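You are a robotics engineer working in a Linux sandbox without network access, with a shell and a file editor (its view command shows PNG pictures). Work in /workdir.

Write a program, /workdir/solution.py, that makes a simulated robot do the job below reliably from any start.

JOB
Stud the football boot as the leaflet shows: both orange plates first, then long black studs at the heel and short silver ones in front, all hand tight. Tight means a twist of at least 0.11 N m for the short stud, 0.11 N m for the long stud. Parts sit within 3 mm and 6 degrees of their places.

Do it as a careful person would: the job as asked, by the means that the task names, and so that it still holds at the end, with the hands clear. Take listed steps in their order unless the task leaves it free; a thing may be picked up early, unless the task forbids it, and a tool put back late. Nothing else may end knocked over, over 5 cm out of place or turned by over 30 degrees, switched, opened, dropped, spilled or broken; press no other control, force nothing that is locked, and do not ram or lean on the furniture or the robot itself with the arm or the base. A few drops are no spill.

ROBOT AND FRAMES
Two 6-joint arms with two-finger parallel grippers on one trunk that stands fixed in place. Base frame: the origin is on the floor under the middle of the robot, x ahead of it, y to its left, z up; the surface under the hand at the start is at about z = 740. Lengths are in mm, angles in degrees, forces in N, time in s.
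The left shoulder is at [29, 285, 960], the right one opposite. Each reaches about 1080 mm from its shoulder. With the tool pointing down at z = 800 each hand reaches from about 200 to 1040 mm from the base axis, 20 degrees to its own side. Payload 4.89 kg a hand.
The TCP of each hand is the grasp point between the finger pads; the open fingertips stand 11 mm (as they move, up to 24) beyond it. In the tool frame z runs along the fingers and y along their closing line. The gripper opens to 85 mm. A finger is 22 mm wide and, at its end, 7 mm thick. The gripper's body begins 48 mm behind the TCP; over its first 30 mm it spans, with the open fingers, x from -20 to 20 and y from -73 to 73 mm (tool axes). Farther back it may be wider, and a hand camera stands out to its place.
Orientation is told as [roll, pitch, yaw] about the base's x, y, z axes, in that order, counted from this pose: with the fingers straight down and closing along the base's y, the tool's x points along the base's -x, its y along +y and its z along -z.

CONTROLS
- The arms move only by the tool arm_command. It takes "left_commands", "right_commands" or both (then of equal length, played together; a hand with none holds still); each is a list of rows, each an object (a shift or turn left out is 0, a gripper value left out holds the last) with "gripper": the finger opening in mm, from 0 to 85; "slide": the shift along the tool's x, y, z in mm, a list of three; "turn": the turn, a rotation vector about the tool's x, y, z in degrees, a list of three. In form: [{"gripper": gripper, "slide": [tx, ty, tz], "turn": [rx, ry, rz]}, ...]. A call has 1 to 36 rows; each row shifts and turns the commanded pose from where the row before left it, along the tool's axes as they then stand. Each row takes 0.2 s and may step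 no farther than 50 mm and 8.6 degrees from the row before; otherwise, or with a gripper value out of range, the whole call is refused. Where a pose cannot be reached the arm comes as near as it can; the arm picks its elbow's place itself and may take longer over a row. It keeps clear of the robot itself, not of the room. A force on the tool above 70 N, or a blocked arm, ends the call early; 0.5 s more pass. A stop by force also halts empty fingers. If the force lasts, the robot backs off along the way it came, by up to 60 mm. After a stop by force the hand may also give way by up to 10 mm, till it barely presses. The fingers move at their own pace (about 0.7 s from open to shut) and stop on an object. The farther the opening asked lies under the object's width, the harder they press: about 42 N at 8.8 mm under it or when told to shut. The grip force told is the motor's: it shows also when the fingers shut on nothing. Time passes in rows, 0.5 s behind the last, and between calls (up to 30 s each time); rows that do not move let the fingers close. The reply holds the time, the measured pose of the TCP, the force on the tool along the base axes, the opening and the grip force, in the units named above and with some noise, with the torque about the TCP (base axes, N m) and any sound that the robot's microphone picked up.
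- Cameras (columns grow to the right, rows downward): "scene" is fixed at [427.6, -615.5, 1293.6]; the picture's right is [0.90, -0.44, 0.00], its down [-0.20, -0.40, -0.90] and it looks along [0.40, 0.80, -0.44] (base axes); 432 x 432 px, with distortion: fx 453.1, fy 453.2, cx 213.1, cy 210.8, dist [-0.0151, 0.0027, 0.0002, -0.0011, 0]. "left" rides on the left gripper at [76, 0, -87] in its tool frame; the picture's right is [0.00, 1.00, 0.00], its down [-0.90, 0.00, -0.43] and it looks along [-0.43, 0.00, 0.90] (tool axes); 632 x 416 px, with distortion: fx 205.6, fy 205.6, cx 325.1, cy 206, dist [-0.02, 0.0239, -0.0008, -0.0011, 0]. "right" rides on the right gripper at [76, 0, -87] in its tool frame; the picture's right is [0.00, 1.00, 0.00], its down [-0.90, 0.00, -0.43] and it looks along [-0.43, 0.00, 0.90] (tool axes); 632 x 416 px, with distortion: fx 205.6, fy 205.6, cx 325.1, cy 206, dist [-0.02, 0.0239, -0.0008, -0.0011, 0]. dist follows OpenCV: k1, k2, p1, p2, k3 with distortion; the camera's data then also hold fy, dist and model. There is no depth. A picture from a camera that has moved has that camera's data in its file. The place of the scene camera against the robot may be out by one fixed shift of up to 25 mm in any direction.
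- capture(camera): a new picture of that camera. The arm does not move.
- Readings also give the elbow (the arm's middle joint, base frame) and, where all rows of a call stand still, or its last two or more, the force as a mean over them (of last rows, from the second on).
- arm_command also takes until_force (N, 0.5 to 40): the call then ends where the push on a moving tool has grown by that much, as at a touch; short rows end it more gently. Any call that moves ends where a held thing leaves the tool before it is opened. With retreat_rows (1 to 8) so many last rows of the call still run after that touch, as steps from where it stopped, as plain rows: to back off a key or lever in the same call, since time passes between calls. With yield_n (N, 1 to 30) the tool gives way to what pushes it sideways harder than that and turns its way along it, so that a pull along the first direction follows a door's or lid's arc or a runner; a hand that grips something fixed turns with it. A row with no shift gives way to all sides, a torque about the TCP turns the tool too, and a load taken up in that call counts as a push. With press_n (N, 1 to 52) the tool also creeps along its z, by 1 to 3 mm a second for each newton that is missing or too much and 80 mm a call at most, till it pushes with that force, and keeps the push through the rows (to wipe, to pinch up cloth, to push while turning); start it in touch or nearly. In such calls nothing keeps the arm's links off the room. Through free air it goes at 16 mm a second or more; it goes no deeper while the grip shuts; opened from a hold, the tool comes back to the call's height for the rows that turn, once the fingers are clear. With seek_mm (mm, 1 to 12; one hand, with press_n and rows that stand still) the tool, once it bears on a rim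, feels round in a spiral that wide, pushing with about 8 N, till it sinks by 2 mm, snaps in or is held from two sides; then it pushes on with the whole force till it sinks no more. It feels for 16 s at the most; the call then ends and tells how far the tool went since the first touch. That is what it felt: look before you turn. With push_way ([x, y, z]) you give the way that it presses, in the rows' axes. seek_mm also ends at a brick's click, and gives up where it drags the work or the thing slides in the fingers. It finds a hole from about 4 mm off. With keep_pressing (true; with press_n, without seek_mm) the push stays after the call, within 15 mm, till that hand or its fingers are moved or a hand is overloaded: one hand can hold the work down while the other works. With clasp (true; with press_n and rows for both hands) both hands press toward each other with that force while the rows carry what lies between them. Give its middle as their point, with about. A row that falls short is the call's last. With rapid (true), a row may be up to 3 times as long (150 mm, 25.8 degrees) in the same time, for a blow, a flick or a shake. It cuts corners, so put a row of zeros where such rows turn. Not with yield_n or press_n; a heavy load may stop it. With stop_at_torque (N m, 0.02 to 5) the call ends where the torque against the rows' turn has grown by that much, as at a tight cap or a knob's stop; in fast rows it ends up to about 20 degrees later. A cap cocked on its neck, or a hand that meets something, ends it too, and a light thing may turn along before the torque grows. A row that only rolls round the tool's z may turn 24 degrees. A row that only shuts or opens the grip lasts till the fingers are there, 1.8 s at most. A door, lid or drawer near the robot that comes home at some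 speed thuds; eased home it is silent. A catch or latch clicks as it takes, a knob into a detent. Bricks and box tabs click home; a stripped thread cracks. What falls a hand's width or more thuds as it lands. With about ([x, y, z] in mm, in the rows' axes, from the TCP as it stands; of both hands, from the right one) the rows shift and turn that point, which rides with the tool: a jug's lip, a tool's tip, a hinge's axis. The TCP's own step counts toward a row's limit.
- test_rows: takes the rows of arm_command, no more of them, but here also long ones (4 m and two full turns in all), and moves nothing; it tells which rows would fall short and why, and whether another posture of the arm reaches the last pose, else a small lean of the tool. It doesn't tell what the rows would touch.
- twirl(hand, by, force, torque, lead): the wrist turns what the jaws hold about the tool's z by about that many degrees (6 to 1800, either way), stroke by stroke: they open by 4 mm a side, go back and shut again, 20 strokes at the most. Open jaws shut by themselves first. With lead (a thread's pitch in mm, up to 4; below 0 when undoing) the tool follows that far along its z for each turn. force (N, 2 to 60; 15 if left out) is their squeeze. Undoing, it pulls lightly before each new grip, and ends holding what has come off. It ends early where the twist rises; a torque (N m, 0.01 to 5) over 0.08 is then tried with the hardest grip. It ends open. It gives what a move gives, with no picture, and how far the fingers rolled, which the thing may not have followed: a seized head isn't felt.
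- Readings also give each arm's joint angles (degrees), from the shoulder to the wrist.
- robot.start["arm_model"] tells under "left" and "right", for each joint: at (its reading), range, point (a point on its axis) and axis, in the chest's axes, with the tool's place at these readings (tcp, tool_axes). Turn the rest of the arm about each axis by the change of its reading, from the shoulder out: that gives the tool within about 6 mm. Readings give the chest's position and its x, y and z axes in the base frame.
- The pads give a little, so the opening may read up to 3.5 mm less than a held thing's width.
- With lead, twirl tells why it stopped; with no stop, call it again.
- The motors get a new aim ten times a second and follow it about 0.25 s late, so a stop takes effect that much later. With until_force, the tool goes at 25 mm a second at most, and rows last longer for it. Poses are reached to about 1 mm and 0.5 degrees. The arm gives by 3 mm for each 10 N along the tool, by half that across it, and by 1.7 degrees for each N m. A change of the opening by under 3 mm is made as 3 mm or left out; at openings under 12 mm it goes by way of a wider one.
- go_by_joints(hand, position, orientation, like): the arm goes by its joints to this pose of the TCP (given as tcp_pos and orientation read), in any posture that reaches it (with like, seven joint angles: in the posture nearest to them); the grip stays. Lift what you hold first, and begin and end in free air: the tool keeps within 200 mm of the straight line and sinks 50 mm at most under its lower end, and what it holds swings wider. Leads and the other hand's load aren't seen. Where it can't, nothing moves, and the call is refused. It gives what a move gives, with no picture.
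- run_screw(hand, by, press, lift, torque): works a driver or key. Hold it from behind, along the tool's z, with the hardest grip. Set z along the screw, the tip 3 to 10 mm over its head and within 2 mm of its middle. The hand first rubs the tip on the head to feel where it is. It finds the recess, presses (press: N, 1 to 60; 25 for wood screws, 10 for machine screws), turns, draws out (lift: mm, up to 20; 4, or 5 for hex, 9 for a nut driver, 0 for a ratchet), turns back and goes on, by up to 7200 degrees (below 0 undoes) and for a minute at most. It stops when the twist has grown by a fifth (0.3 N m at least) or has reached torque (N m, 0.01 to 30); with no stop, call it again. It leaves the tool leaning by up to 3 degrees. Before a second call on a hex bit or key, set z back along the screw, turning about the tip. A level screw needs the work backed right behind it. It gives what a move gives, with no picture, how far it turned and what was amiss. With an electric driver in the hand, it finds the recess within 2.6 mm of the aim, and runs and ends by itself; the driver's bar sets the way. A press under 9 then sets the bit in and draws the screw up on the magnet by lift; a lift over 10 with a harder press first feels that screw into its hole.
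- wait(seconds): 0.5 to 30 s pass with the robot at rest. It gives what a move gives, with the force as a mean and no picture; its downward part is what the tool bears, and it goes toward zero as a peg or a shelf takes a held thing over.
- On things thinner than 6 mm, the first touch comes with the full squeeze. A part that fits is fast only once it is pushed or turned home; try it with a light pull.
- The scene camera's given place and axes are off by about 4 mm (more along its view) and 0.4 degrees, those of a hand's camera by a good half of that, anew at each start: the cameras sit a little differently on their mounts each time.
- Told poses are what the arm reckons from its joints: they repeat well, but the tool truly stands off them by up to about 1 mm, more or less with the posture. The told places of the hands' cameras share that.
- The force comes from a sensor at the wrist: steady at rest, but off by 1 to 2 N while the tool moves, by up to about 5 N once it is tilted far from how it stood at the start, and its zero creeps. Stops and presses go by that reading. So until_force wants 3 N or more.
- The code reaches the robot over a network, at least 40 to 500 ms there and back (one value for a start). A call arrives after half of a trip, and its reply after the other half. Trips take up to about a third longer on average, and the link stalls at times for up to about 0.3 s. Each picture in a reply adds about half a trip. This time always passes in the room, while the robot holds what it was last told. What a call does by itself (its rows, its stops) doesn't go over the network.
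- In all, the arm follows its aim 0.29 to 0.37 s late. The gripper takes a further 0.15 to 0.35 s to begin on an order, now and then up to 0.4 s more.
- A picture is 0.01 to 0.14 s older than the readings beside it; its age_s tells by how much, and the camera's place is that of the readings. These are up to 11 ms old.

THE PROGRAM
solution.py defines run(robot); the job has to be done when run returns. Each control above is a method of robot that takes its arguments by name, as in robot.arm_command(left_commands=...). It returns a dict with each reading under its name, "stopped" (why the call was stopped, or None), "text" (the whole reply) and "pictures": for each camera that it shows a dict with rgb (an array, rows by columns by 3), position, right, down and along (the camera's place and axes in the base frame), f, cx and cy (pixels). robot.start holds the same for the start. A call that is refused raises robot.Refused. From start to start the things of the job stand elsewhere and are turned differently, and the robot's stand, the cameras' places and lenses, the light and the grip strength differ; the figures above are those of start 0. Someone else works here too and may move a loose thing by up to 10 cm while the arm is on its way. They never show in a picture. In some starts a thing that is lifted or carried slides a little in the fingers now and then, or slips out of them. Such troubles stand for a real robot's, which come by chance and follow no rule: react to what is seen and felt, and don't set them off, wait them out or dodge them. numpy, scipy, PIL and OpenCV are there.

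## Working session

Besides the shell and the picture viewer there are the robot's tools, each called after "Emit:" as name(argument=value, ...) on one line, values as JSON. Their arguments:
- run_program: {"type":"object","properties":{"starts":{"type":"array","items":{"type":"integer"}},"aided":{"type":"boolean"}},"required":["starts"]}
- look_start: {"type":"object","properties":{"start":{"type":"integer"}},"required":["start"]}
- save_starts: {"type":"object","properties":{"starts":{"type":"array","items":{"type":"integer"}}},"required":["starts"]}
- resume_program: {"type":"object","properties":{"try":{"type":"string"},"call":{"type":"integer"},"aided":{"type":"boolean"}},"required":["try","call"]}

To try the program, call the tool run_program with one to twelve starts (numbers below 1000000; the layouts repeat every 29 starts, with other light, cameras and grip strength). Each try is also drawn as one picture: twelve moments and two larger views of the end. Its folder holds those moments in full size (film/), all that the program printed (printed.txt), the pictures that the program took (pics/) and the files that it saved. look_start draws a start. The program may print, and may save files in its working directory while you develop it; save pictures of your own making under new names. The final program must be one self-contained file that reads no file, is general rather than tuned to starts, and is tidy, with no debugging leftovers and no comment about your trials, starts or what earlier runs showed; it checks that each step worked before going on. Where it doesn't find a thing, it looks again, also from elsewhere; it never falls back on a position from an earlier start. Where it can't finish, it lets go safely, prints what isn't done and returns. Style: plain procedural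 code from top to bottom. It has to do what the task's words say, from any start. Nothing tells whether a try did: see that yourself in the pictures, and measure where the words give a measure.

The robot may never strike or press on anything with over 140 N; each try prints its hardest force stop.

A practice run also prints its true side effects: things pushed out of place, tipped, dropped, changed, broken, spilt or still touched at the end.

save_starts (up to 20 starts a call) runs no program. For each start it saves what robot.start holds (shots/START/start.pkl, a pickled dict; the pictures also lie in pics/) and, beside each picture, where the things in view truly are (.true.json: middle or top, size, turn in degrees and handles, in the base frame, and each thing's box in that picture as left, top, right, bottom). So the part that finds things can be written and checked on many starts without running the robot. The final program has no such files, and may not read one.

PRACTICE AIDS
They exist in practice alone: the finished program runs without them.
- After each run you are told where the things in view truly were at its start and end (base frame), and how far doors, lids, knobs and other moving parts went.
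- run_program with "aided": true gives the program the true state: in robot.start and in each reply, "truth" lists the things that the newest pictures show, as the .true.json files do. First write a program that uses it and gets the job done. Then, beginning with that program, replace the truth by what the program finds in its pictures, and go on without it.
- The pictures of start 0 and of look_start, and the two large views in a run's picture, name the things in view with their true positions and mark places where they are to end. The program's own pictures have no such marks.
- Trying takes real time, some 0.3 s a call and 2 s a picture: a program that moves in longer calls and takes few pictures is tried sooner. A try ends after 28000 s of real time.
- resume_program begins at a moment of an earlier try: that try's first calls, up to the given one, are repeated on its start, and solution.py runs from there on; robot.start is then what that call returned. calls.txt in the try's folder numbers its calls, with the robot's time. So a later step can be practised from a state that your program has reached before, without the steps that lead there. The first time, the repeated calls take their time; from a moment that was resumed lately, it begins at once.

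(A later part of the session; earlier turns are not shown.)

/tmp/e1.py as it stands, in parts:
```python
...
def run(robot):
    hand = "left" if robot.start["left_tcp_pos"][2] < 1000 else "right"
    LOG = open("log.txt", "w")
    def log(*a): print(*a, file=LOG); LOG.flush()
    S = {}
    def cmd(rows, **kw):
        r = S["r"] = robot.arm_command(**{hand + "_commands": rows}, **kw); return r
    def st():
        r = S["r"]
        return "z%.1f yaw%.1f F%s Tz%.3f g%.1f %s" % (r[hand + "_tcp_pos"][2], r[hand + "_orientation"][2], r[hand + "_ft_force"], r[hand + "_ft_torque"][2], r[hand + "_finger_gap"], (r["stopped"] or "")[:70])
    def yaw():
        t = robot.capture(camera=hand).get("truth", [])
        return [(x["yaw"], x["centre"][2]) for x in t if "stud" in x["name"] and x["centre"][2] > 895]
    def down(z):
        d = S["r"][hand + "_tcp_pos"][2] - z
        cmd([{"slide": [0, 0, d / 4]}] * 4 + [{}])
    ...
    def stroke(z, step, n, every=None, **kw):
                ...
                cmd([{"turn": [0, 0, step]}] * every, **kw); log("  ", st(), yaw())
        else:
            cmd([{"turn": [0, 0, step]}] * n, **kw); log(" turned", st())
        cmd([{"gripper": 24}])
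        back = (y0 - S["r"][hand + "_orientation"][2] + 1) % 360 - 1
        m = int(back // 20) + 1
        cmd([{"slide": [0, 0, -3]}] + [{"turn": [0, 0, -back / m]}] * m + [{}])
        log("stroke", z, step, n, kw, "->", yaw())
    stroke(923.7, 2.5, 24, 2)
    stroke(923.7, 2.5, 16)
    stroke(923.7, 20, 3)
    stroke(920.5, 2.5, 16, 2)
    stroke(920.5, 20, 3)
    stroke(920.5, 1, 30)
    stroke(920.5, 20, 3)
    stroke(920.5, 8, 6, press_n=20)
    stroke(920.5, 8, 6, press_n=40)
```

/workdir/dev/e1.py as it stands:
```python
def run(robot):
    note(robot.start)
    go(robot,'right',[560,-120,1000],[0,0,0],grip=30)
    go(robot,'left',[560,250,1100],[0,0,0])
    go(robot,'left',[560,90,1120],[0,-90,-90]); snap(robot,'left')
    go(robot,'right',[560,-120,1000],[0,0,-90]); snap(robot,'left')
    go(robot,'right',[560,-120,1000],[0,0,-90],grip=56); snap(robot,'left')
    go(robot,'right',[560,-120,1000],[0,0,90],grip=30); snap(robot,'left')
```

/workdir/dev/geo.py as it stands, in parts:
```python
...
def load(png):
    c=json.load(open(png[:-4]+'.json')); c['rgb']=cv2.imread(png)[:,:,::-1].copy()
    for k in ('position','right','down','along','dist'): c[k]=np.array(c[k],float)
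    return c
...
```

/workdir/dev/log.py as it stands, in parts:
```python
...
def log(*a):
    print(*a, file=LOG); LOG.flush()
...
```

Emit:
run_program(starts=[87,88,89,90,91,92,93,94,95,96,97,98], aided=true)

```text
start 87: the program ran to its end; ended at 1600 s after 808 calls; force stops 0; side effects: none; picture: runs/018_start87/film.png
truly, at the start (base frame, mm): forefoot plate middle [739.0, 244.0, 768.0], turned -87.0 degrees; heel plate middle [842.0, 251.0, 762.0], turned -87.0 degrees; short stud middle [746.0, -61.0, 765.0], turned -101.0 degrees; short stud middle [727.0, -159.0, 765.0], turned -101.0 degrees; short stud middle [897.0, -141.0, 750.0], turned 120.0 degrees; short stud middle [789.0, -120.0, 765.0], turned -101.0 degrees; long stud middle [736.0, -110.0, 768.0], turned -101.0 degrees; long stud middle [779.0, -169.0, 768.0], turned -101.0 degrees; stud holder middle [763.0, -115.0, 750.0], turned -101.0 degrees; plate rest middle [784.0, 248.0, 750.0], turned -87.0 degrees
truly, at the end (base frame, mm): forefoot plate middle [836.0, -12.0, 898.0], turned -90.0 degrees; heel plate middle [838.0, 132.0, 892.0], turned -90.0 degrees; short stud middle [810.0, 17.0, 900.0], turned -147.0 degrees; short stud middle [864.0, 17.0, 900.0], turned -153.0 degrees; short stud middle [857.0, -41.0, 900.0], turned -67.0 degrees; short stud middle [811.0, -41.0, 900.0], turned 119.0 degrees; long stud middle [819.0, 132.0, 903.0], turned -138.0 degrees; long stud middle [859.0, 132.0, 903.0], turned 4.0 degrees; plate rest middle [784.0, 248.0, 750.0], turned -87.0 degrees; boot leaflet middle [1116.0, 35.0, 873.0], turned -90.0 degrees; stud holder middle [763.0, -115.0, 750.0], turned -101.0 degrees
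The heel plate: stopped in row 7 (left hand): the held thing left the tool; the commanded pose is now the measured one.
The heel plate: stopped in row 7 (left hand): the held thing left the tool; the commanded pose is now the measured one.
The heel plate: stopped in row 5 (left hand): the held thing left the tool; the commanded pose is now the measured one.
The short stud in socket 3 bears 0.13 N m.
The short stud for socket 4: it does not come tight.
The short stud in socket 4 bears 0.12 N m.
The short stud in socket 5 bears 0.12 N m.
The short stud in socket 6 bears 0.13 N m.
The long stud in socket 1 bears 0.13 N m.
dev time limit

start 88: the program ran to its end; ended at 1140 s after 592 calls; force stops 0; side effects: none; picture: runs/018_start88/film.png
truly, at the start (base frame, mm): forefoot plate middle [812.0, 530.0, 768.0], turned -107.0 degrees; heel plate middle [911.0, 501.0, 762.0], turned -107.0 degrees; short stud middle [711.0, 75.0, 765.0], turned -72.0 degrees; short stud middle [741.0, -20.0, 765.0], turned -72.0 degrees; short stud middle [907.0, 110.0, 750.0], turned 22.0 degrees; short stud middle [778.0, 44.0, 765.0], turned -72.0 degrees; long stud middle [726.0, 27.0, 768.0], turned -72.0 degrees; long stud middle [793.0, -4.0, 768.0], turned -72.0 degrees
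truly, at the end (base frame, mm): forefoot plate middle [835.0, 200.0, 898.0], turned -90.0 degrees; heel plate middle [838.0, 345.0, 892.0], turned -90.0 degrees; short stud middle [857.0, 171.0, 900.0], turned -125.0 degrees; short stud middle [810.0, 229.0, 900.0], turned -116.0 degrees; short stud middle [811.0, 171.0, 900.0], turned -69.0 degrees; short stud middle [864.0, 229.0, 900.0], turned -125.0 degrees; long stud middle [819.0, 344.0, 903.0], turned -103.0 degrees; long stud middle [859.0, 344.0, 903.0], turned -108.0 degrees
The short stud in socket 3 bears 0.16 N m.
The short stud in socket 4 bears 0.15 N m.
The short stud in socket 5 bears 0.17 N m.
The short stud in socket 6 bears 0.14 N m.
The long stud in socket 1 bears 0.14 N m.
The long stud in socket 2 bears 0.14 N m.
Both plates are on and all six studs are tight.

start 89: the program ran to its end; ended at 1600 s after 728 calls; force stops 0; side effects: none; picture: runs/018_start89/film.png
truly, at the start (base frame, mm): forefoot plate middle [797.0, 382.0, 768.0], turned -67.0 degrees; heel plate middle [891.0, 423.0, 762.0], turned -67.0 degrees; short stud middle [737.0, -60.0, 765.0], turned -59.0 degrees; short stud middle [789.0, -146.0, 765.0], turned -59.0 degrees; short stud middle [841.0, 4.0, 749.0], turned 120.0 degrees; short stud middle [809.0, -75.0, 765.0], turned -59.0 degrees; long stud middle [763.0, -103.0, 768.0], turned -59.0 degrees; long stud middle [835.0, -118.0, 768.0], turned -59.0 degrees
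truly, at the end (base frame, mm): forefoot plate middle [871.0, 94.0, 898.0], turned -90.0 degrees; heel plate middle [874.0, 239.0, 893.0], turned -90.0 degrees; short stud middle [846.0, 65.0, 900.0], turned -110.0 degrees; short stud middle [899.0, 123.0, 900.0], turned -107.0 degrees; short stud middle [690.0, 151.0, 749.0], turned -46.0 degrees; short stud middle [845.0, 123.0, 900.0], turned -104.0 degrees; long stud middle [763.0, -103.0, 768.0], turned -59.0 degrees; long stud middle [835.0, -118.0, 768.0], turned -59.0 degrees; stud holder middle [786.0, -89.0, 750.0], turned -59.0 degrees; plate rest middle [838.0, 400.0, 750.0], turned -67.0 degrees
The short stud for socket 3: it does not come tight.
The short stud in socket 3 bears 0.12 N m.
The short stud in socket 4 bears 0.12 N m.
The short stud for socket 5: stopped in row 7 (right hand): the held thing left the tool; the commanded pose is now the measured one.
The short stud for socket 5: it is no longer where it was seen.
The short stud for socket 5: the fingers missed it.
The short stud for socket 5: it does not come tight.
The short stud in socket 5 bears 0.12 N m.
The short stud for socket 6: the fingers missed it.
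The short stud for socket 6: its thread does not catch.
dev time limit

start 90: the program ran to its end; ended at 358 s after 174 calls; force stops 0; side effects: none; picture: runs/018_start90/film.png
truly, at the start (base frame, mm): forefoot plate middle [715.0, 213.0, 768.0], turned -64.0 degrees; heel plate middle [807.0, 259.0, 762.0], turned -64.0 degrees; short stud middle [772.0, -128.0, 765.0], turned -118.0 degrees; short stud middle [724.0, -217.0, 765.0], turned -118.0 degrees; short stud middle [819.0, -154.0, 765.0], turned -118.0 degrees; short stud middle [796.0, -198.0, 765.0], turned -118.0 degrees; long stud middle [748.0, -173.0, 768.0], turned -118.0 degrees; long stud middle [821.0, -268.0, 748.0], turned -164.0 degrees; plate rest middle [755.0, 233.0, 750.0], turned -64.0 degrees; stud holder middle [772.0, -185.0, 750.0], turned -118.0 degrees
truly, at the end (base frame, mm): forefoot plate middle [587.0, 149.0, 748.0], turned -31.0 degrees; heel plate middle [807.0, 259.0, 762.0], turned -64.0 degrees; short stud middle [772.0, -128.0, 765.0], turned -118.0 degrees; short stud middle [724.0, -217.0, 765.0], turned -118.0 degrees; short stud middle [819.0, -154.0, 765.0], turned -118.0 degrees; short stud middle [796.0, -198.0, 765.0], turned -118.0 degrees; long stud middle [748.0, -173.0, 768.0], turned -118.0 degrees; long stud middle [821.0, -268.0, 748.0], turned -164.0 degrees
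The forefoot plate: stopped in row 12 (right hand): the held thing left the tool; the commanded pose is now the measured one.
The forefoot plate: the fingers missed it.
The forefoot plate: the fingers missed it.
The forefoot plate: the fingers missed it.
The forefoot plate: the fingers missed it.
The forefoot plate: the fingers missed it.
The forefoot plate: the fingers missed it.
The forefoot plate: the fingers missed it.
The forefoot plate: the fingers missed it.
The forefoot plate: the fingers missed it.
Not done: the forefoot plate, the heel plate, the short stud in socket 3, the short stud in socket 4, the short stud in socket 5, the short stud in socket 6, the long stud in socket 1, the long stud in socket 2.

start 91: the program ran to its end; ended at 1601 s after 809 calls; force stops 0; side effects: fb stud3 is still touched; picture: runs/018_start91/film.png
truly, at the start (base frame, mm): forefoot plate middle [828.0, 276.0, 768.0], turned -53.0 degrees; heel plate middle [909.0, 339.0, 762.0], turned -53.0 degrees; short stud middle [851.0, -180.0, 765.0], turned -114.0 degrees; short stud middle [810.0, -272.0, 765.0], turned -114.0 degrees; short stud middle [965.0, -229.0, 749.0], turned 69.0 degrees; short stud middle [880.0, -248.0, 765.0], turned -114.0 degrees; long stud middle [830.0, -226.0, 768.0], turned -114.0 degrees; long stud middle [859.0, -294.0, 768.0], turned -114.0 degrees
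truly, at the end (base frame, mm): forefoot plate middle [836.0, -12.0, 898.0], turned -90.0 degrees; heel plate middle [838.0, 132.0, 893.0], turned -90.0 degrees; short stud middle [864.0, 17.0, 900.0], turned -15.0 degrees; short stud middle [810.0, -272.0, 765.0], turned -114.0 degrees; short stud middle [810.0, 17.0, 901.0], turned 137.0 degrees; short stud middle [864.0, 18.0, 919.0], turned -42.0 degrees; long stud middle [830.0, -226.0, 768.0], turned -114.0 degrees; long stud middle [859.0, -294.0, 768.0], turned -114.0 degrees; boot leaflet middle [1116.0, 35.0, 873.0], turned -90.0 degrees; stud holder middle [855.0, -237.0, 750.0], turned -114.0 degrees; plate rest middle [863.0, 303.0, 750.0], turned -53.0 degrees
The short stud for socket 3: it does not come tight.
The short stud for socket 3: its thread does not catch.
The short stud for socket 3: stopped in row 5 (right hand): the held thing left the tool; the commanded pose is now the measured one.
The short stud for socket 3: stopped in row 7 (right hand): the held thing left the tool; the commanded pose is now the measured one.
The short stud for socket 3: its thread does not catch.
The short stud for socket 3: its thread does not catch.
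The short stud for socket 3: stopped in row 3 (right hand): the held thing left the tool; the commanded pose is now the measured one.
The short stud for socket 3: its thread does not catch.
The short stud for socket 4: it does not come tight.
dev time limit

start 92: the program ran to its end; ended at 1381 s after 638 calls; force stops 0; side effects: none; picture: runs/018_start92/film.png
truly, at the start (base frame, mm): forefoot plate middle [737.0, 297.0, 768.0], turned -67.0 degrees; heel plate middle [831.0, 338.0, 762.0], turned -67.0 degrees; short stud middle [722.0, -188.0, 765.0], turned -127.0 degrees; short stud middle [663.0, -268.0, 765.0], turned -127.0 degrees; short stud middle [896.0, -131.0, 750.0], turned -5.0 degrees; short stud middle [736.0, -260.0, 765.0], turned -127.0 degrees; long stud middle [692.0, -228.0, 768.0], turned -127.0 degrees; long stud middle [706.0, -300.0, 768.0], turned -127.0 degrees
truly, at the end (base frame, mm): forefoot plate middle [837.0, -12.0, 898.0], turned -90.0 degrees; heel plate middle [838.0, 133.0, 892.0], turned -90.0 degrees; short stud middle [810.0, 17.0, 900.0], turned -176.0 degrees; short stud middle [857.0, -41.0, 900.0], turned -174.0 degrees; short stud middle [864.0, 17.0, 900.0], turned -112.0 degrees; short stud middle [811.0, -41.0, 900.0], turned -171.0 degrees; long stud middle [819.0, 132.0, 903.0], turned -160.0 degrees; long stud middle [859.0, 132.0, 903.0], turned -166.0 degrees; stud holder middle [714.0, -244.0, 750.0], turned -127.0 degrees; plate rest middle [778.0, 315.0, 750.0], turned -67.0 degrees
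The short stud in socket 3 bears 0.14 N m.
The short stud in socket 4 bears 0.14 N m.
The short stud in socket 5 bears 0.15 N m.
The short stud in socket 6 bears 0.15 N m.
The long stud in socket 1 bears 0.15 N m.
The long stud in socket 2 bears 0.14 N m.
Both plates are on and all six studs are tight.

start 93: the program ran to its end; ended at 1601 s after 840 calls; force stops 0; side effects: fb stud5 is still touched; picture: runs/018_start93/film.png
truly, at the start (base frame, mm): forefoot plate middle [681.0, 284.0, 768.0], turned -105.0 degrees; heel plate middle [781.0, 259.0, 762.0], turned -105.0 degrees; short stud middle [771.0, -221.0, 765.0], turned -71.0 degrees; short stud middle [803.0, -316.0, 765.0], turned -71.0 degrees; short stud middle [904.0, -110.0, 750.0], turned -8.0 degrees; short stud middle [838.0, -251.0, 765.0], turned -71.0 degrees; long stud middle [787.0, -268.0, 768.0], turned -71.0 degrees; long stud middle [854.0, -298.0, 768.0], turned -71.0 degrees
truly, at the end (base frame, mm): forefoot plate middle [836.0, -13.0, 898.0], turned -90.0 degrees; heel plate middle [838.0, 132.0, 892.0], turned -90.0 degrees; short stud middle [864.0, 17.0, 900.0], turned -108.0 degrees; short stud middle [811.0, -41.0, 900.0], turned -108.0 degrees; short stud middle [857.0, -41.0, 900.0], turned -85.0 degrees; short stud middle [810.0, 17.0, 900.0], turned -112.0 degrees; long stud middle [787.0, -268.0, 768.0], turned -71.0 degrees; long stud middle [819.0, 132.0, 903.0], turned -88.0 degrees; plate rest middle [725.0, 274.0, 750.0], turned -105.0 degrees; boot leaflet middle [1116.0, 35.0, 873.0], turned -90.0 degrees; stud holder middle [812.0, -260.0, 750.0], turned -71.0 degrees
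The forefoot plate: stopped in row 7 (left hand): the held thing left the tool; the commanded pose is now the measured one.
The heel plate: it does not go down over its bosses.
The short stud in socket 3 bears 0.12 N m.
The short stud in socket 4 bears 0.12 N m.
The short stud for socket 5: it does not come tight.
The short stud in socket 5 bears 0.12 N m.
The short stud for socket 6: it does not come tight.
The short stud for socket 6: the fingers met something on their way to it.
The short stud in socket 6 bears 0.12 N m.
dev time limit

start 94: the program ran to its end; ended at 1386 s after 704 calls; force stops 0; side effects: none; picture: runs/018_start94/film.png
truly, at the start (base frame, mm): forefoot plate middle [815.0, 283.0, 768.0], turned -60.0 degrees; heel plate middle [903.0, 335.0, 762.0], turned -60.0 degrees; short stud middle [662.0, -192.0, 765.0], turned -82.0 degrees; short stud middle [676.0, -292.0, 765.0], turned -82.0 degrees; short stud middle [781.0, -168.0, 749.0], turned 105.0 degrees; short stud middle [723.0, -235.0, 765.0], turned -82.0 degrees; long stud middle [669.0, -242.0, 768.0], turned -82.0 degrees; long stud middle [729.0, -284.0, 768.0], turned -82.0 degrees
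truly, at the end (base frame, mm): forefoot plate middle [836.0, -13.0, 898.0], turned -90.0 degrees; heel plate middle [839.0, 132.0, 892.0], turned -91.0 degrees; short stud middle [864.0, 17.0, 900.0], turned -128.0 degrees; short stud middle [857.0, -41.0, 900.0], turned -126.0 degrees; short stud middle [810.0, 17.0, 900.0], turned -92.0 degrees; short stud middle [811.0, -41.0, 900.0], turned -121.0 degrees; long stud middle [819.0, 132.0, 903.0], turned -112.0 degrees; long stud middle [859.0, 132.0, 903.0], turned -121.0 degrees; stud holder middle [696.0, -238.0, 750.0], turned -82.0 degrees
The short stud in socket 3 bears 0.13 N m.
The short stud in socket 4 bears 0.13 N m.
The short stud in socket 5 bears 0.14 N m.
The short stud in socket 6 bears 0.14 N m.
The long stud in socket 1 bears 0.13 N m.
The long stud in socket 2 bears 0.13 N m.
Both plates are on and all six studs are tight.

start 95: the program ran to its end; ended at 1242 s after 600 calls; force stops 0; side effects: none; picture: runs/018_start95/film.png
truly, at the start (base frame, mm): forefoot plate middle [765.0, 297.0, 768.0], turned -129.0 degrees; heel plate middle [846.0, 234.0, 762.0], turned -129.0 degrees; short stud middle [746.0, -243.0, 765.0], turned -121.0 degrees; short stud middle [694.0, -328.0, 765.0], turned -121.0 degrees; short stud middle [865.0, -186.0, 750.0], turned 139.0 degrees; short stud middle [766.0, -313.0, 765.0], turned -121.0 degrees; long stud middle [720.0, -285.0, 768.0], turned -121.0 degrees; long stud middle [740.0, -356.0, 768.0], turned -121.0 degrees
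truly, at the end (base frame, mm): forefoot plate middle [801.0, -48.0, 898.0], turned -90.0 degrees; heel plate middle [804.0, 97.0, 892.0], turned -90.0 degrees; short stud middle [774.0, -18.0, 900.0], turned -171.0 degrees; short stud middle [775.0, -76.0, 900.0], turned 102.0 degrees; short stud middle [828.0, -18.0, 900.0], turned -163.0 degrees; long stud middle [783.0, 97.0, 903.0], turned -154.0 degrees; long stud middle [823.0, 97.0, 903.0], turned -144.0 degrees; stud holder middle [743.0, -299.0, 750.0], turned -121.0 degrees
The short stud in socket 3 bears 0.19 N m.
The short stud in socket 4 bears 0.15 N m.
The short stud in socket 5 bears 0.19 N m.
The short stud for socket 6: the arm fell short.
The short stud in socket 6 bears 0.18 N m.
The long stud in socket 1 bears 0.18 N m.
The long stud in socket 2 bears 0.17 N m.
Both plates are on and all six studs are tight.

start 96: the program ran to its end; ended at 1601 s after 911 calls; force stops 0; side effects: none; picture: runs/018_start96/film.png
truly, at the start (base frame, mm): forefoot plate middle [701.0, 270.0, 768.0], turned -90.0 degrees; heel plate middle [804.0, 271.0, 762.0], turned -90.0 degrees; short stud middle [760.0, -224.0, 765.0], turned -63.0 degrees; short stud middle [806.0, -313.0, 765.0], turned -63.0 degrees; short stud middle [809.0, -199.0, 765.0], turned -63.0 degrees; short stud middle [831.0, -244.0, 765.0], turned -63.0 degrees; long stud middle [783.0, -268.0, 768.0], turned -63.0 degrees; long stud middle [854.0, -289.0, 768.0], turned -63.0 degrees; plate rest middle [746.0, 271.0, 750.0], turned -90.0 degrees; stud holder middle [807.0, -256.0, 750.0], turned -63.0 degrees
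truly, at the end (base frame, mm): forefoot plate middle [836.0, -12.0, 898.0], turned -90.0 degrees; heel plate middle [839.0, 133.0, 893.0], turned -90.0 degrees; short stud middle [864.0, 17.0, 901.0], turned -98.0 degrees; short stud middle [806.0, -313.0, 765.0], turned -63.0 degrees; short stud middle [810.0, 17.0, 900.0], turned -130.0 degrees; short stud middle [831.0, -244.0, 765.0], turned -63.0 degrees; long stud middle [783.0, -269.0, 768.0], turned -63.0 degrees; long stud middle [854.0, -289.0, 768.0], turned -63.0 degrees; boot leaflet middle [1104.0, 24.0, 873.0], turned -91.0 degrees; stud holder middle [807.0, -257.0, 750.0], turned -63.0 degrees; plate rest middle [746.0, 271.0, 750.0], turned -90.0 degrees
The short stud for socket 3: it does not come tight.
The short stud for socket 3: it does not come tight.
The short stud for socket 3: it does not come tight.
The short stud for socket 3: it does not come tight.
The short stud in socket 3 bears 0.12 N m.
dev time limit

start 97: the program ran to its end; ended at 1266 s after 601 calls; force stops 0; side effects: none; picture: runs/018_start97/film.png
truly, at the start (base frame, mm): forefoot plate middle [725.0, 183.0, 768.0], turned -62.0 degrees; heel plate middle [814.0, 233.0, 762.0], turned -62.0 degrees; short stud middle [641.0, -189.0, 765.0], turned -76.0 degrees; short stud middle [665.0, -286.0, 765.0], turned -76.0 degrees; short stud middle [693.0, -176.0, 765.0], turned -76.0 degrees; short stud middle [705.0, -224.0, 765.0], turned -76.0 degrees; long stud middle [653.0, -237.0, 768.0], turned -76.0 degrees; long stud middle [717.0, -273.0, 768.0], turned -76.0 degrees; plate rest middle [763.0, 205.0, 750.0], turned -62.0 degrees; stud holder middle [679.0, -231.0, 750.0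], turned -76.0 degrees
truly, at the end (base frame, mm): forefoot plate middle [800.0, -47.0, 898.0], turned -90.0 degrees; heel plate middle [803.0, 97.0, 892.0], turned -89.0 degrees; short stud middle [821.0, -76.0, 900.0], turned 141.0 degrees; short stud middle [774.0, -18.0, 900.0], turned -121.0 degrees; short stud middle [775.0, -76.0, 900.0], turned -132.0 degrees; short stud middle [828.0, -18.0, 900.0], turned -129.0 degrees; long stud middle [823.0, 97.0, 903.0], turned -114.0 degrees; long stud middle [783.0, 97.0, 903.0], turned -110.0 degrees; stud holder middle [679.0, -231.0, 750.0], turned -76.0 degrees
The short stud in socket 3 bears 0.18 N m.
The short stud in socket 4 bears 0.19 N m.
The short stud in socket 5 bears 0.19 N m.
The short stud for socket 6: the fingers met something on their way to it.
The short stud for socket 6: the fingers met something on their way to it.
The short stud for socket 6: the fingers met something on their way to it.
The short stud for socket 6: the fingers met something on their way to it.
The short stud in socket 6 bears 0.17 N m.
The long stud in socket 1 bears 0.19 N m.
The long stud in socket 2 bears 0.18 N m.
Both plates are on and all six studs are tight.

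start 98: the program ran to its end; ended at 1484 s after 729 calls; force stops 0; side effects: none; picture: runs/018_start98/film.png
truly, at the start (base frame, mm): forefoot plate middle [718.0, 148.0, 768.0], turned -84.0 degrees; heel plate middle [820.0, 160.0, 762.0], turned -84.0 degrees; short stud middle [789.0, -228.0, 765.0], turned -87.0 degrees; short stud middle [794.0, -328.0, 765.0], turned -87.0 degrees; short stud middle [843.0, -226.0, 765.0], turned -87.0 degrees; short stud middle [845.0, -276.0, 765.0], turned -87.0 degrees; long stud middle [791.0, -278.0, 768.0], turned -87.0 degrees; long stud middle [880.0, -309.0, 751.0], turned -33.0 degrees; stud holder middle [818.0, -277.0, 750.0], turned -87.0 degrees; plate rest middle [763.0, 154.0, 750.0], turned -84.0 degrees
truly, at the end (base frame, mm): forefoot plate middle [871.0, -119.0, 898.0], turned -91.0 degrees; heel plate middle [874.0, 26.0, 892.0], turned 90.0 degrees; short stud middle [846.0, -147.0, 900.0], turned -146.0 degrees; short stud middle [892.0, -147.0, 900.0], turned -141.0 degrees; short stud middle [845.0, -89.0, 900.0], turned 158.0 degrees; short stud middle [899.0, -89.0, 900.0], turned 172.0 degrees; long stud middle [854.0, 26.0, 903.0], turned -122.0 degrees; long stud middle [894.0, 26.0, 903.0], turned 137.0 degrees; rail rest middle [377.0, 648.0, 749.0], turned -45.0 degrees
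The short stud in socket 3 bears 0.18 N m.
The short stud in socket 4 bears 0.19 N m.
The short stud in socket 5 bears 0.19 N m.
The short stud in socket 6 bears 0.19 N m.
The long stud in socket 1 bears 0.18 N m.
The long stud in socket 2 bears 0.14 N m.
Both plates are on and all six studs are tight.
```

```bash
cd /workdir; for s in 87 89 91 93 96 94 88 98; do echo "== $s $(grep -oE ' g 1[0-9.]+ [0-9.]+' runs/018_start$s/log.txt | awk '{print $3}' | sort -n | tail -1)"; grep -E "twists|   twist |TROUBLE" runs/018_start$s/log.txt | awk '/twists/{a=$0;next}/twist /{print a, "=>", $2, $3;next}{print}' | sed 's/0\.//g; s/,//g' | cut -c1-130 | head -22; done
```

```text
== 87 28.5
TROUBLE The heel plate stopped in row 7 (left hand): the held thing left the tool; the commanded pose is now the measured one
TROUBLE The heel plate stopped in row 7 (left hand): the held thing left the tool; the commanded pose is now the measured one
TROUBLE The heel plate stopped in row 5 (left hand): the held thing left the tool; the commanded pose is now the measured one
   twists [09 12 14 12 1 13 15 12 09 16 18] 0 02 => 128 1526.0
   twists [15 15 08 12 16 13 1 13 12 13 11] 019 011 => 11 1532.4
   twists [13 17 15 11 14 15 14 1 15 15 1] 042 -0 => 105 1586.8
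   twists [1 13 14 11 12 18 13 09 12 15 13] 01 01 => 114 1641.4
TROUBLE The short stud for socket 4 it does not come tight
   twists [12 14 15 12 08 17 17 09 11 16 09] 01 -0 => 108 1
   twists [12 13 14 16 08 12 13 14 13 12 13] 031 02 => 106 54.8
   twists [12 12 14 14 11 12 19 11 09 14 15] 011 022 => 104 109.5
   twists [14 09 12 17 11 1 16 16 1 12 16] 01 021 => 12 164.5
   twists [02 01 06 08 07 06 1 12 07 07 09] -03 -03 => 118 1538.5
   twists [03 09 1 06 05 09 12 07 05 12 12] -04 -04 => 129 1529.3
   twists [05 06 07 1 12 14 13 1 13 16 13] 0 0 => 129 1533
== 89 26.7
   twists [04 04 07 08 11 09 05 08 13 07 06] -01 -03 => 104 1537.4
   twists [08 1 1 03 07 11 08 04 12 11 1] -0 -021 => 103 1592.3
   twists [06 1 11 07 08 09 09 09 1 14 1] 01 -01 => 107 1646.8
TROUBLE The short stud for socket 3 it does not come tight
   twists [09 06 11 11 05 09 12 09 06 13 11] -02 -03 => 122 -0
   twists [07 07 09 1 08 09 1 1 08 1 1] -009 -02 => 111 1527.0
   twists [12 07 08 1 09 06 11 09 09 09 12] -03 -011 => 115 1581.3
TROUBLE The short stud for socket 5 stopped in row 7 (right hand): the held thing left the tool; the commanded pose is now the mea
TROUBLE The short stud for socket 5 it is no longer where it was seen
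TROUBLE The short stud for socket 5 the fingers missed it
   twists [05 05 09 13 1 07 05 12 11 08 07] -0 -01 => 1 1526.9
   twists [13 09 09 07 12 11 03 08 05 1 07] 019 -0 => 063 1581.2
   twists [11 17 1 08 1 11 09 09 12 09 08] -0 -01 => 1 1635.8
TROUBLE The short stud for socket 5 it does not come tight
   twists [1 14 13 08 11 13 1 07 1 11 13] 02 01 => 088 3.2
   twists [08 13 15 11 09 1 1 09 1 13 14] -0 01 => 11 57.4
   twists [08 08 13 11 07 12 12 09 1 13 13] 01 -02 => 117 111.9
TROUBLE The short stud for socket 6 the fingers missed it
TROUBLE The short stud for socket 6 its thread does not catch
== 91 24.6
   twists [05 03 02 03 03 02 03 02 02 05 04] 02 03 => 007 124.9
   twists [06 03 04 06 04 1 11 15 14 11 11] 04 -01 => 113 257.5
   twists [04 03 04 03 05 06 1 1 13 12 13] 02 0 => 11 312.2
   twists [03 04 08 09 08 07 08 12 1 07 11] 03 -01 => 09 366.5
   twists [03 05 05 07 08 1 1 1 1 13 12] -0 02 => 103 421.0
   twists [03 01 04 04 04 04 06 04 03 06 04] 01 02 => 028 476.0
TROUBLE The short stud for socket 3 it does not come tight
TROUBLE The short stud for socket 3 its thread does not catch
TROUBLE The short stud for socket 3 stopped in row 5 (right hand): the held thing left the tool; the commanded pose is now the mea
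TROUBLE The short stud for socket 3 stopped in row 7 (right hand): the held thing left the tool; the commanded pose is now the mea
TROUBLE The short stud for socket 3 its thread does not catch
TROUBLE The short stud for socket 3 its thread does not catch
TROUBLE The short stud for socket 3 stopped in row 3 (right hand): the held thing left the tool; the commanded pose is now the mea
TROUBLE The short stud for socket 3 its thread does not catch
   twists [12 14 18 14 15 1 16 14 11 1 13] 052 021 => 083 1529.9
   twists [17 13 15 17 14 06 12 14 16 07 13] 051 011 => 092 1584.3
   twists [17 13 12 15 16 15 08 12 12 09 11] 041 011 => 083 1639.1
TROUBLE The short stud for socket 4 it does not come tight
== 93 26.8
TROUBLE The forefoot plate stopped in row 7 (left hand): the held thing left the tool; the commanded pose is now the measured one
TROUBLE The heel plate it does not go down over its bosses
   twists [09 11 16 11 08 11 13 07 1 11 12] 02 0 => 09 1532.8
   twists [1 09 13 14 04 1 13 14 09 08 15] -0 0 => 115 1587.2
   twists [06 11 1 11 09 11 11 09 01 1 11] 01 01 => 069 1541.3
   twists [11 1 1 13 09 09 13 13 11 09 11] -009 -011 => 118 1595.9
   twists [06 07 11 11 13 12 09 14 13 1 1] 02 02 => 098 1531.1
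   twists [12 14 13 05 12 16 11 09 16 12 09] 02 -0 => 103 1585.9
   twists [13 17 1 09 12 16 13 07 15 17 1] 02 01 => 108 1642
TROUBLE The short stud for socket 5 it does not come tight
   twists [1 15 18 1 12 14 13 09 13 16 13] 01 01 => 117 1.4
   twists [06 06 08 12 11 1 09 11 14 13 09] 01 01 => 107 1537
   twists [09 13 15 08 1 14 13 11 12 11 12] 01 01 => 105 1585.5
   twists [07 11 13 12 11 12 12 1 11 08 13] 01 01 => 095 1639.8
TROUBLE The short stud for socket 6 it does not come tight
TROUBLE The short stud for socket 6 the fingers met something on their way to it
   twists [09 1 12 12 08 1 13 09 11 13 13] -01 -0 => 12 4
== 96 25.8
   twists [05 06 08 1 11 07 08 09 1 08 06] 0 -01 => 086 1527.2
   twists [1 09 1 06 09 09 05 06 12 09 08] 01 -01 => 088 1581.4
   twists [09 08 08 03 09 09 06 08 1 08 07] 009 0 => 078 1635.9
TROUBLE The short stud for socket 3 it does not come tight
   twists [08 1 09 09 07 12 09 07 09 13 11] -01 0 => 105 7.7
   twists [06 07 12 07 06 1 11 08 1 12 13] 01 -009 => 107 62.3
   twists [07 1 12 11 09 09 12 09 07 13 11] 0 0 => 1 116.9
   twists [1 07 12 11 08 07 11 11 04 11 08] 0 -019 => 094 171.6
   twists [1 07 12 13 09 07 11 11 07 09 12] -01 -02 => 112 226.1
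   twists [12 07 09 11 06 06 09 11 06 07 1] 01 -02 => 09 288
   twists [13 08 07 1 1 01 1 1 06 05 1] -0 0 => 078 335.3
   twists [13 09 05 08 11 05 1 09 09 09 1] -01 -009 => 101 389.9
   twists [1 09 07 1 11 05 08 09 1 07 08] 0 -02 => 094 444.5
TROUBLE The short stud for socket 3 it does not come tight
   twists [07 08 06 08 12 09 05 13 09 04 07] 0 -02 => 092 5.4
   twists [1 08 08 11 12 06 06 07 09 07 03] -019 -02 => 084 59.6
   twists [09 1 08 08 1 08 07 12 1 06 08] -02 -019 => 109 114.1
   twists [1 1 09 09 14 1 07 06 12 05 07] 0 -01 => 079 168.8
   twists [1 13 07 07 09 1 05 08 12 07 07] -01 -02 => 099 223.3
   twists [07 09 09 07 1 08 02 09 14 08 03] -0 -01 => 09 278.0
   twists [1 14 1 07 11 13 08 08 13 1 08] 0 -03 => 113 332.8
   twists [08 09 1 07 1 12 09 09 1 09 09] 01 001 => 087 387.3
== 94 34.7
   twists [08 06 08 17 18 18 18 11 15 16 19] 03 01 => 132 1526.6
   twists [1 13 18 16 13 12 14 13 14 12 13] 019 019 => 111 1534.5
   twists [17 12 13 21 14 13 14 14 16 13 15] 018 019 => 127 1589.1
   twists [08 1 11 16 21 17 14 17 18 16 12] 02 022 => 135 1532.6
   twists [07 14 17 18 14 15 2 19 13 16 15] 02 021 => 137 1534.8
   twists [08 1 13 15 19 11 14 2 18 13 12] 03 03 => 127 1522.2
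   twists [12 14 17 17 1 15 21 16 13 16 22] 05 03 => 127 1532.6
== 88 40.8
   twists [14 18 16 2 13 15 2 16 12 18 22] 01 01 => 159 1534.4
   twists [15 17 11 14 19 19 12 14 21 16 12] 02 0 => 148 1549
   twists [14 17 18 2 19] 01 02 => 17 1532.0
   twists [06 08 15 16 2 16 14 15 22 15 11] 03 01 => 138 1531.4
   twists [06 11 11 12 17 18 14 12 16 17 17] 02 009 => 139 1533.5
   twists [12 15 17 15 1 15 18 15 12 15 15] -0 -001 => 142 1535
== 98 44.5
   twists [05 03 03 04 03 04 02 04 04 04 03] 02 02 => 017 245.4
   twists [09 14 15 19 21 25] 02 01 => 185 1547.4
   twists [12 13 19 24 25] 009 02 => 186 1589.4
   twists [04 04 04 05 04 03 05 05 04 04 03] 02 02 => 02 413.9
   twists [14 1 2 21 26 25] 03 05 => 19 1527.1
   twists [17 2 26 21] 02 01 => 195 1536.9
   twists [08 09 13 13 23 24] -0 01 => 176 1528.7
   twists [1 16 14 1 16 21 17 12 19 1 19] 022 -002 => 14 1529.3
```

```bash
cd /workdir && cat > dev/angles.py <<'E'
import re,sys,glob,pickle,numpy as np,ast
def parse(l):
    m=re.match(r'#(\d+) t([\d.]+) (\w) n(\d+) (\{.*?\})? ?(\[.*?\]) (\[.*?\]) F (\[.*?\]) T (\[.*?\]) g ([\d.]+) ([\d.-]+)',l)
    return m and dict(n=int(m[1]),t=float(m[2]),hand=m[3],rows=int(m[4]),opt=m[5],p=ast.literal_eval(m[6]),o=ast.literal_eval(m[7]),F=ast.literal_eval(m[8]),T=ast.literal_eval(m[9]),g=float(m[10]),gf=float(m[11]))
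if __name__=="__main__":
  for run in sorted(glob.glob(sys.argv[1])):
    L=open(run+'/log.txt').read().split('\n'); truth=lambda n: pickle.load(open(run+'/v_%03d.pkl'%n,'rb'))['truth']
    caps=[int(m[1]) for l in L for m in [re.match(r'#(\d+) capture',l)] if m]
    last=None;pick=None;out=[];cur=None
    for i,l in enumerate(L):
        c=parse(l)
        if c: last=c
        m=re.match(r'#(\d+) capture',l)
        if m: cap=int(m[1])
        if re.match(r'   refit (short|long)',l):
            nxt=[parse(x) for x in L[i+1:i+6] if parse(x)]; g=[c for c in nxt if c['gf']>5]
            if g:
                g=g[0]; t=min([t for t in truth(cap) if 'stud' in t['name'] and 'holder' not in t['name']],key=lambda t:np.hypot(t['centre'][0]-g['p'][0],t['centre'][1]-g['p'][1]),default=None)
                pick=t and (t['yaw']-g['o'][2],t['tilt'],g['gf'])
        if l.startswith('   touch [') and pick: touch=(last['o'][2]+pick[0],last['p'],pick[1],pick[2])
        if l.startswith('   caught'): cur=dict(touch=touch,tw=[]); out.append(cur)
        if l.startswith('   twist ') and cur: cur['tw'].append(float(l.split()[1])); cur['n']=last['n']; cur['p']=last['p']; cur.setdefault('turned',float(l.split()[2]))
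    print(run[-8:])
    for o in out:
        if 'n' not in o: continue
        for n in [n for n in caps if n>o['n']]:
            t=[t for t in truth(n) if 'stud' in t['name'] and t['centre'][2]>895 and np.hypot(t['centre'][0]-o['p'][0],t['centre'][1]-o['p'][1])<14]
            if t: print('   grip',o['touch'][3],'tilt',o['touch'][2],'total',round(1440+(o['touch'][0]-t[0]['yaw'])%360),'stop',o['turned'],o['tw']); break
E
python3 dev/angles.py 'runs/018_*'
```

```text
_start87
   grip 27.2 tilt 0 total 1544 stop 1526.0 [0.128]
   grip 27.5 tilt 0 total 1556 stop 1532.4 [0.11, 0.105, 0.114, 0.108, 0.106, 0.104, 0.12]
   grip 28.3 tilt 0 total 1542 stop 1538.5 [0.118]
   grip 27.9 tilt 0 total 1544 stop 1529.3 [0.129]
   grip 27.4 tilt 0 total 1542 stop 1530.3 [0.129]
_start88
   grip 39.4 tilt 0 total 1550 stop 1534.4 [0.159]
   grip 39.8 tilt 0 total 1554 stop 1540.9 [0.148]
   grip 39.7 tilt 0 total 1546 stop 1532.0 [0.17]
   grip 39.6 tilt 0 total 1549 stop 1531.4 [0.138]
   grip 39.9 tilt 0 total 1543 stop 1533.5 [0.139]
_start89
   grip 25.5 tilt 0 total 1545 stop 1537.4 [0.104, 0.103, 0.107, 0.122]
   grip 25.9 tilt 0 total 1546 stop 1527.0 [0.111, 0.115]
   grip 25.6 tilt 0 total 1549 stop 1526.9 [0.1, 0.063, 0.1, 0.088, 0.11, 0.117]
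_start90
_start91
   grip 23.6 tilt 26 total 1545 stop 124.9 [0.007, 0.113, 0.11, 0.09, 0.103, 0.028]
   grip 24.1 tilt 26 total 1547 stop 1529.9 [0.083, 0.092, 0.083]
_start92
   grip 35.2 tilt 0 total 1549 stop 1517.2 [0.14]
   grip 36.3 tilt 0 total 1551 stop 1537.6 [0.143]
   grip 35.7 tilt 0 total 1546 stop 1527.1 [0.148]
   grip 35.6 tilt 0 total 1548 stop 1524.5 [0.152]
   grip 36.1 tilt 0 total 1546 stop 1527.1 [0.147]
_start93
   grip 25.8 tilt 0 total 1546 stop 1532.8 [0.09, 0.115]
   grip 25.8 tilt 0 total 1546 stop 1541.3 [0.069, 0.118]
   grip 26.0 tilt 0 total 1544 stop 1531.1 [0.098, 0.103, 0.108, 0.117]
   grip 26.2 tilt 0 total 1548 stop 1530.7 [0.107, 0.105, 0.095, 0.12]
_start94
   grip 33.7 tilt 26 total 1549 stop 1526.6 [0.132]
   grip 34.0 tilt 0 total 1552 stop 1534.5 [0.111, 0.127]
   grip 33.6 tilt 0 total 1539 stop 1532.6 [0.135]
   grip 33.6 tilt 0 total 1548 stop 1534.8 [0.137]
   grip 33.5 tilt 0 total 1544 stop 1522.2 [0.127]
_start95
   grip 38.8 tilt 0 total 1554 stop 1530.6 [0.188]
   grip 39.3 tilt 0 total 1550 stop 1538.7 [0.155]
   grip 38.7 tilt 0 total 1548 stop 1527.2 [0.188]
   grip 38.5 tilt 0 total 1552 stop 1523.7 [0.185]
   grip 39.3 tilt 0 total 1546 stop 1520.9 [0.175]
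_start96
   grip 25.1 tilt 0 total 1569 stop 1527.2 [0.086, 0.088, 0.078, 0.105, 0.107, 0.1, 0.094, 0.112, 0.09, 0.078, 0.101, 0.094, 0.092, 0.084, 0.109, 0.079, 0.099, 0.09, 0.113, 0.087, 0.102, 0.085, 0.11, 0.1, 0.087, 0.099, 0.089, 0.107, 0.113, 0.096, 0.096, 0.107, 0.078, 0.093, 0.115]
_start97
   grip 37.6 tilt 0 total 1551 stop 1526.5 [0.18]
   grip 37.7 tilt 0 total 1553 stop 1531.4 [0.19]
   grip 37.8 tilt 0 total 1549 stop 1529.4 [0.192]
   grip 37.6 tilt 0 total 1550 stop 1534.8 [0.175]
   grip 37.8 tilt 0 total 1546 stop 339.1 [0.023, 0.187]
_start98
   grip 44.0 tilt 0 total 1574 stop 245.4 [0.017, 0.185]
   grip 43.7 tilt 0 total 1608 stop 1589.4 [0.186]
   grip 43.9 tilt 0 total 1551 stop 413.9 [0.02, 0.19]
   grip 43.7 tilt 0 total 1554 stop 1536.9 [0.195]
   grip 44.0 tilt 0 total 1550 stop 1528.7 [0.176]
```

```bash
cd /workdir && grep -n -B22 -A6 -m1 "twists" runs/018_start96/log.txt | cut -c1-190
```

```text
163-#133 t295.1 l n2  [810.1, 18.4, 930.5] [0.1, 0.1, 144.9] F [0.4, 0.1, 0.2] T [-0.02, 0.07, 0.0] g 23.7 0.0 
164-#134 t297.0 l n5 {'until_force': 5.0} [810.3, 18.1, 920.6] [0.1, 0.1, 144.9] F [0.4, 0.4, 0.5] T [-0.06, 0.08, 0.01] g 23.7 0.2 
165-#135 t298.6 l n1  [810.0, 17.7, 920.7] [0.2, 0.1, 144.9] F [-0.9, -2.0, 0.3] T [0.01, 0.11, 0.0] g 17.9 25.3 
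166-#136 t300.8 l n14 {'stop_at_torque': 0.08} [810.6, 18.1, 921.0] [-0.2, 0.3, 23.9] F [2.6, -0.3, 1.3] T [0.05, 0.05, -0.01] g 17.6 24.8 STOP stopped in row 7 (left hand): the torque grew 
167-#137 t302.3 l n1  [809.6, 17.6, 920.2] [-0.2, 0.3, 23.5] F [0.6, 0.0, 0.1] T [0.0, 0.12, 0.0] g 23.7 0.1 
168-   turned 1527.2 True
169-#138 t304.6 l n7  [810.7, 18.1, 931.4] [0.3, -0.1, 145.2] F [0.9, -0.1, 0.1] T [0.01, 0.14, 0.0] g 23.7 0.0 
170-#139 t305.9 l n2  [810.7, 18.2, 931.4] [0.3, -0.1, 144.9] F [0.7, -0.1, 0.2] T [0.01, 0.13, 0.0] g 23.7 0.0 
171-#140 t307.9 l n5 {'until_force': 5.0} [810.7, 18.1, 921.2] [0.3, -0.1, 144.9] F [0.2, 0.3, 0.6] T [-0.03, 0.04, 0.0] g 23.7 0.0 
172-#141 t309.5 l n1  [810.3, 17.7, 921.3] [0.4, -0.1, 144.9] F [-1.4, -1.7, 0.3] T [-0.11, 0.09, -0.01] g 17.6 24.5 
173-#142 t310.8 l n2  [810.3, 17.6, 921.4] [0.2, -0.2, 140.0] F [-3.6, -1.3, 1.2] T [0.02, -0.02, 0.05] g 17.6 24.7 
174-#143 t312.1 l n2  [810.2, 17.5, 921.5] [0.1, -0.1, 134.8] F [-2.0, -2.2, 0.4] T [-0.03, 0.22, 0.06] g 17.6 25.0 
175-#144 t313.5 l n2  [810.2, 17.5, 921.5] [0.2, 0.0, 129.4] F [-2.9, -2.5, 0.8] T [0.12, 0.07, 0.08] g 17.6 24.8 
176-#145 t314.8 l n2  [810.3, 17.4, 921.5] [0.4, -0.5, 124.2] F [-2.3, -1.2, 1.1] T [-0.08, 0.16, 0.1] g 17.6 24.7 
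177-#146 t316.1 l n2  [810.1, 17.5, 921.6] [0.3, -0.1, 119.1] F [-1.4, -3.1, 0.4] T [-0.18, 0.06, 0.11] g 17.6 24.9 
178-#147 t317.4 l n2  [810.1, 17.5, 921.8] [0.5, 0.0, 113.9] F [-1.6, -3.7, 1.2] T [-0.05, 0.02, 0.07] g 17.6 24.8 
179-#148 t318.7 l n2  [810.0, 17.5, 921.9] [0.2, 0.2, 108.7] F [-2.2, -3.2, 1.7] T [-0.08, 0.02, 0.08] g 17.6 24.8 
180-#149 t319.9 l n2  [810.1, 17.3, 922.1] [0.4, -0.2, 103.7] F [-3.0, -0.7, 2.0] T [-0.19, 0.14, 0.09] g 17.6 24.8 
181-#150 t321.3 l n2  [810.0, 17.5, 922.3] [0.3, 0.0, 98.5] F [-2.7, -1.8, 2.3] T [0.04, 0.15, 0.1] g 17.6 25.0 
182-#151 t322.7 l n2  [809.9, 17.4, 922.4] [0.2, -0.1, 93.0] F [-3.0, -0.2, 2.6] T [-0.15, 0.17, 0.08] g 17.6 24.5 
183-#152 t323.8 l n1  [809.9, 17.5, 922.5] [0.3, 0.0, 90.7] F [-4.1, -1.5, 3.7] T [0.1, 0.05, 0.06] g 17.6 24.5 
184-#153 t325.7 l n1  [809.9, 17.5, 922.4] [0.3, 0.0, 90.6] F [-0.2, -0.4, 0.7] T [0.04, -0.01, -0.01] g 23.1 0.0 
185:   twists [0.05, 0.06, 0.08, 0.1, 0.11, 0.07, 0.08, 0.09, 0.1, 0.08, 0.06] 0.0 -0.01
186-   twist 0.086 1527.2
187-   turned 1581.4 True
188-#154 t327.4 l n4  [810.9, 18.5, 929.9] [-0.1, -0.1, 144.7] F [0.8, 0.0, 0.4] T [0.0, 0.14, 0.0] g 23.1 0.1 
189-#155 t328.8 l n2  [810.9, 18.3, 929.7] [-0.1, -0.2, 144.5] F [0.5, 0.0, 0.1] T [-0.01, 0.1, 0.0] g 23.1 0.1 
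190-#156 t330.7 l n5 {'until_force': 5.0} [810.7, 18.4, 919.3] [-0.1, -0.2, 144.5] F [0.1, -0.6, 0.4] T [0.09, 0.03, 0.01] g 23.1 0.0 
191-#157 t332.2 l n1  [810.2, 17.5, 919.7] [0.1, -0.1, 144.5] F [-1.5, -2.4, 1.1] T [-0.03, 0.09, 0.05] g 17.9 24.8 
```

```bash
cd /workdir && python3 - <<'E'
s=open('/tmp/e1.py').read()
s=s[:s.index('    stroke(923.7, 2.5, 24, 2)')]
s=s.replace('hand = "left" if robot.start["left_tcp_pos"][2] < 1000 else "right"','hand = "left" if robot.start["left_tcp_pos"][2] < 1000 else "right"')
s+='''    def press(force, steps=8, step=2.7):
        y0 = S["r"][hand + "_orientation"][2]
        down(941); cmd([{"gripper": 0}]); cmd([{"slide": [0, 0, 2]}] * 6, until_force=4); log(" touch", st())
        cmd([{}] * 3, press_n=force, keep_pressing=True); log(" pressed", st(), S["r"][hand + "_tcp_pos"])
        for k in range(steps):
            cmd([{"turn": [0, 0, step]}] * 2, press_n=force, keep_pressing=True); log("  ", st(), S["r"][hand + "_ft_torque"], S["r"][hand + "_tcp_pos"])
        cmd([{"slide": [0, 0, -5]}] * 4 + [{"gripper": 24}])
        back = (y0 - S["r"][hand + "_orientation"][2] + 1) % 360 - 1
        m = int(back // 20) + 1
        cmd([{"turn": [0, 0, -back / m]}] * m + [{}])
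        log("press", force, "->", yaw())
    stroke(920.7, 2.7, 12, 2)
    press(20); press(30); press(40); press(40); press(50)
'''
open('solution.py','w').write(s)
E
```

```text
(no output)
```

Emit:
resume_program(try="runs/018_start96", call=139, aided=true)

```text
start 96: the program ran to its end; ended at 439 s after 94 calls; force stops 0; side effects: fb stud2 is still touched; picture: runs/019_start96/film.png
truly, at the start (base frame, mm): forefoot plate middle [701.0, 270.0, 768.0], turned -90.0 degrees; heel plate middle [804.0, 271.0, 762.0], turned -90.0 degrees; short stud middle [760.0, -224.0, 765.0], turned -63.0 degrees; short stud middle [806.0, -313.0, 765.0], turned -63.0 degrees; short stud middle [809.0, -199.0, 765.0], turned -63.0 degrees; short stud middle [831.0, -244.0, 765.0], turned -63.0 degrees; long stud middle [783.0, -268.0, 768.0], turned -63.0 degrees; long stud middle [854.0, -289.0, 768.0], turned -63.0 degrees; plate rest middle [746.0, 271.0, 750.0], turned -90.0 degrees; stud holder middle [807.0, -256.0, 750.0], turned -63.0 degrees
truly, at the end (base frame, mm): forefoot plate middle [836.0, -12.0, 898.0], turned -90.0 degrees; heel plate middle [839.0, 133.0, 893.0], turned -90.0 degrees; short stud middle [760.0, -224.0, 765.0], turned -63.0 degrees; short stud middle [806.0, -313.0, 765.0], turned -63.0 degrees; short stud middle [810.0, 17.0, 900.0], turned -108.0 degrees; short stud middle [831.0, -244.0, 765.0], turned -63.0 degrees; long stud middle [783.0, -269.0, 768.0], turned -63.0 degrees; long stud middle [854.0, -289.0, 768.0], turned -63.0 degrees; boot leaflet middle [1104.0, 24.0, 873.0], turned -91.0 degrees; plate rest middle [746.0, 271.0, 750.0], turned -90.0 degrees; stud holder middle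 [807.0, -257.0, 750.0], turned -63.0 degrees
```

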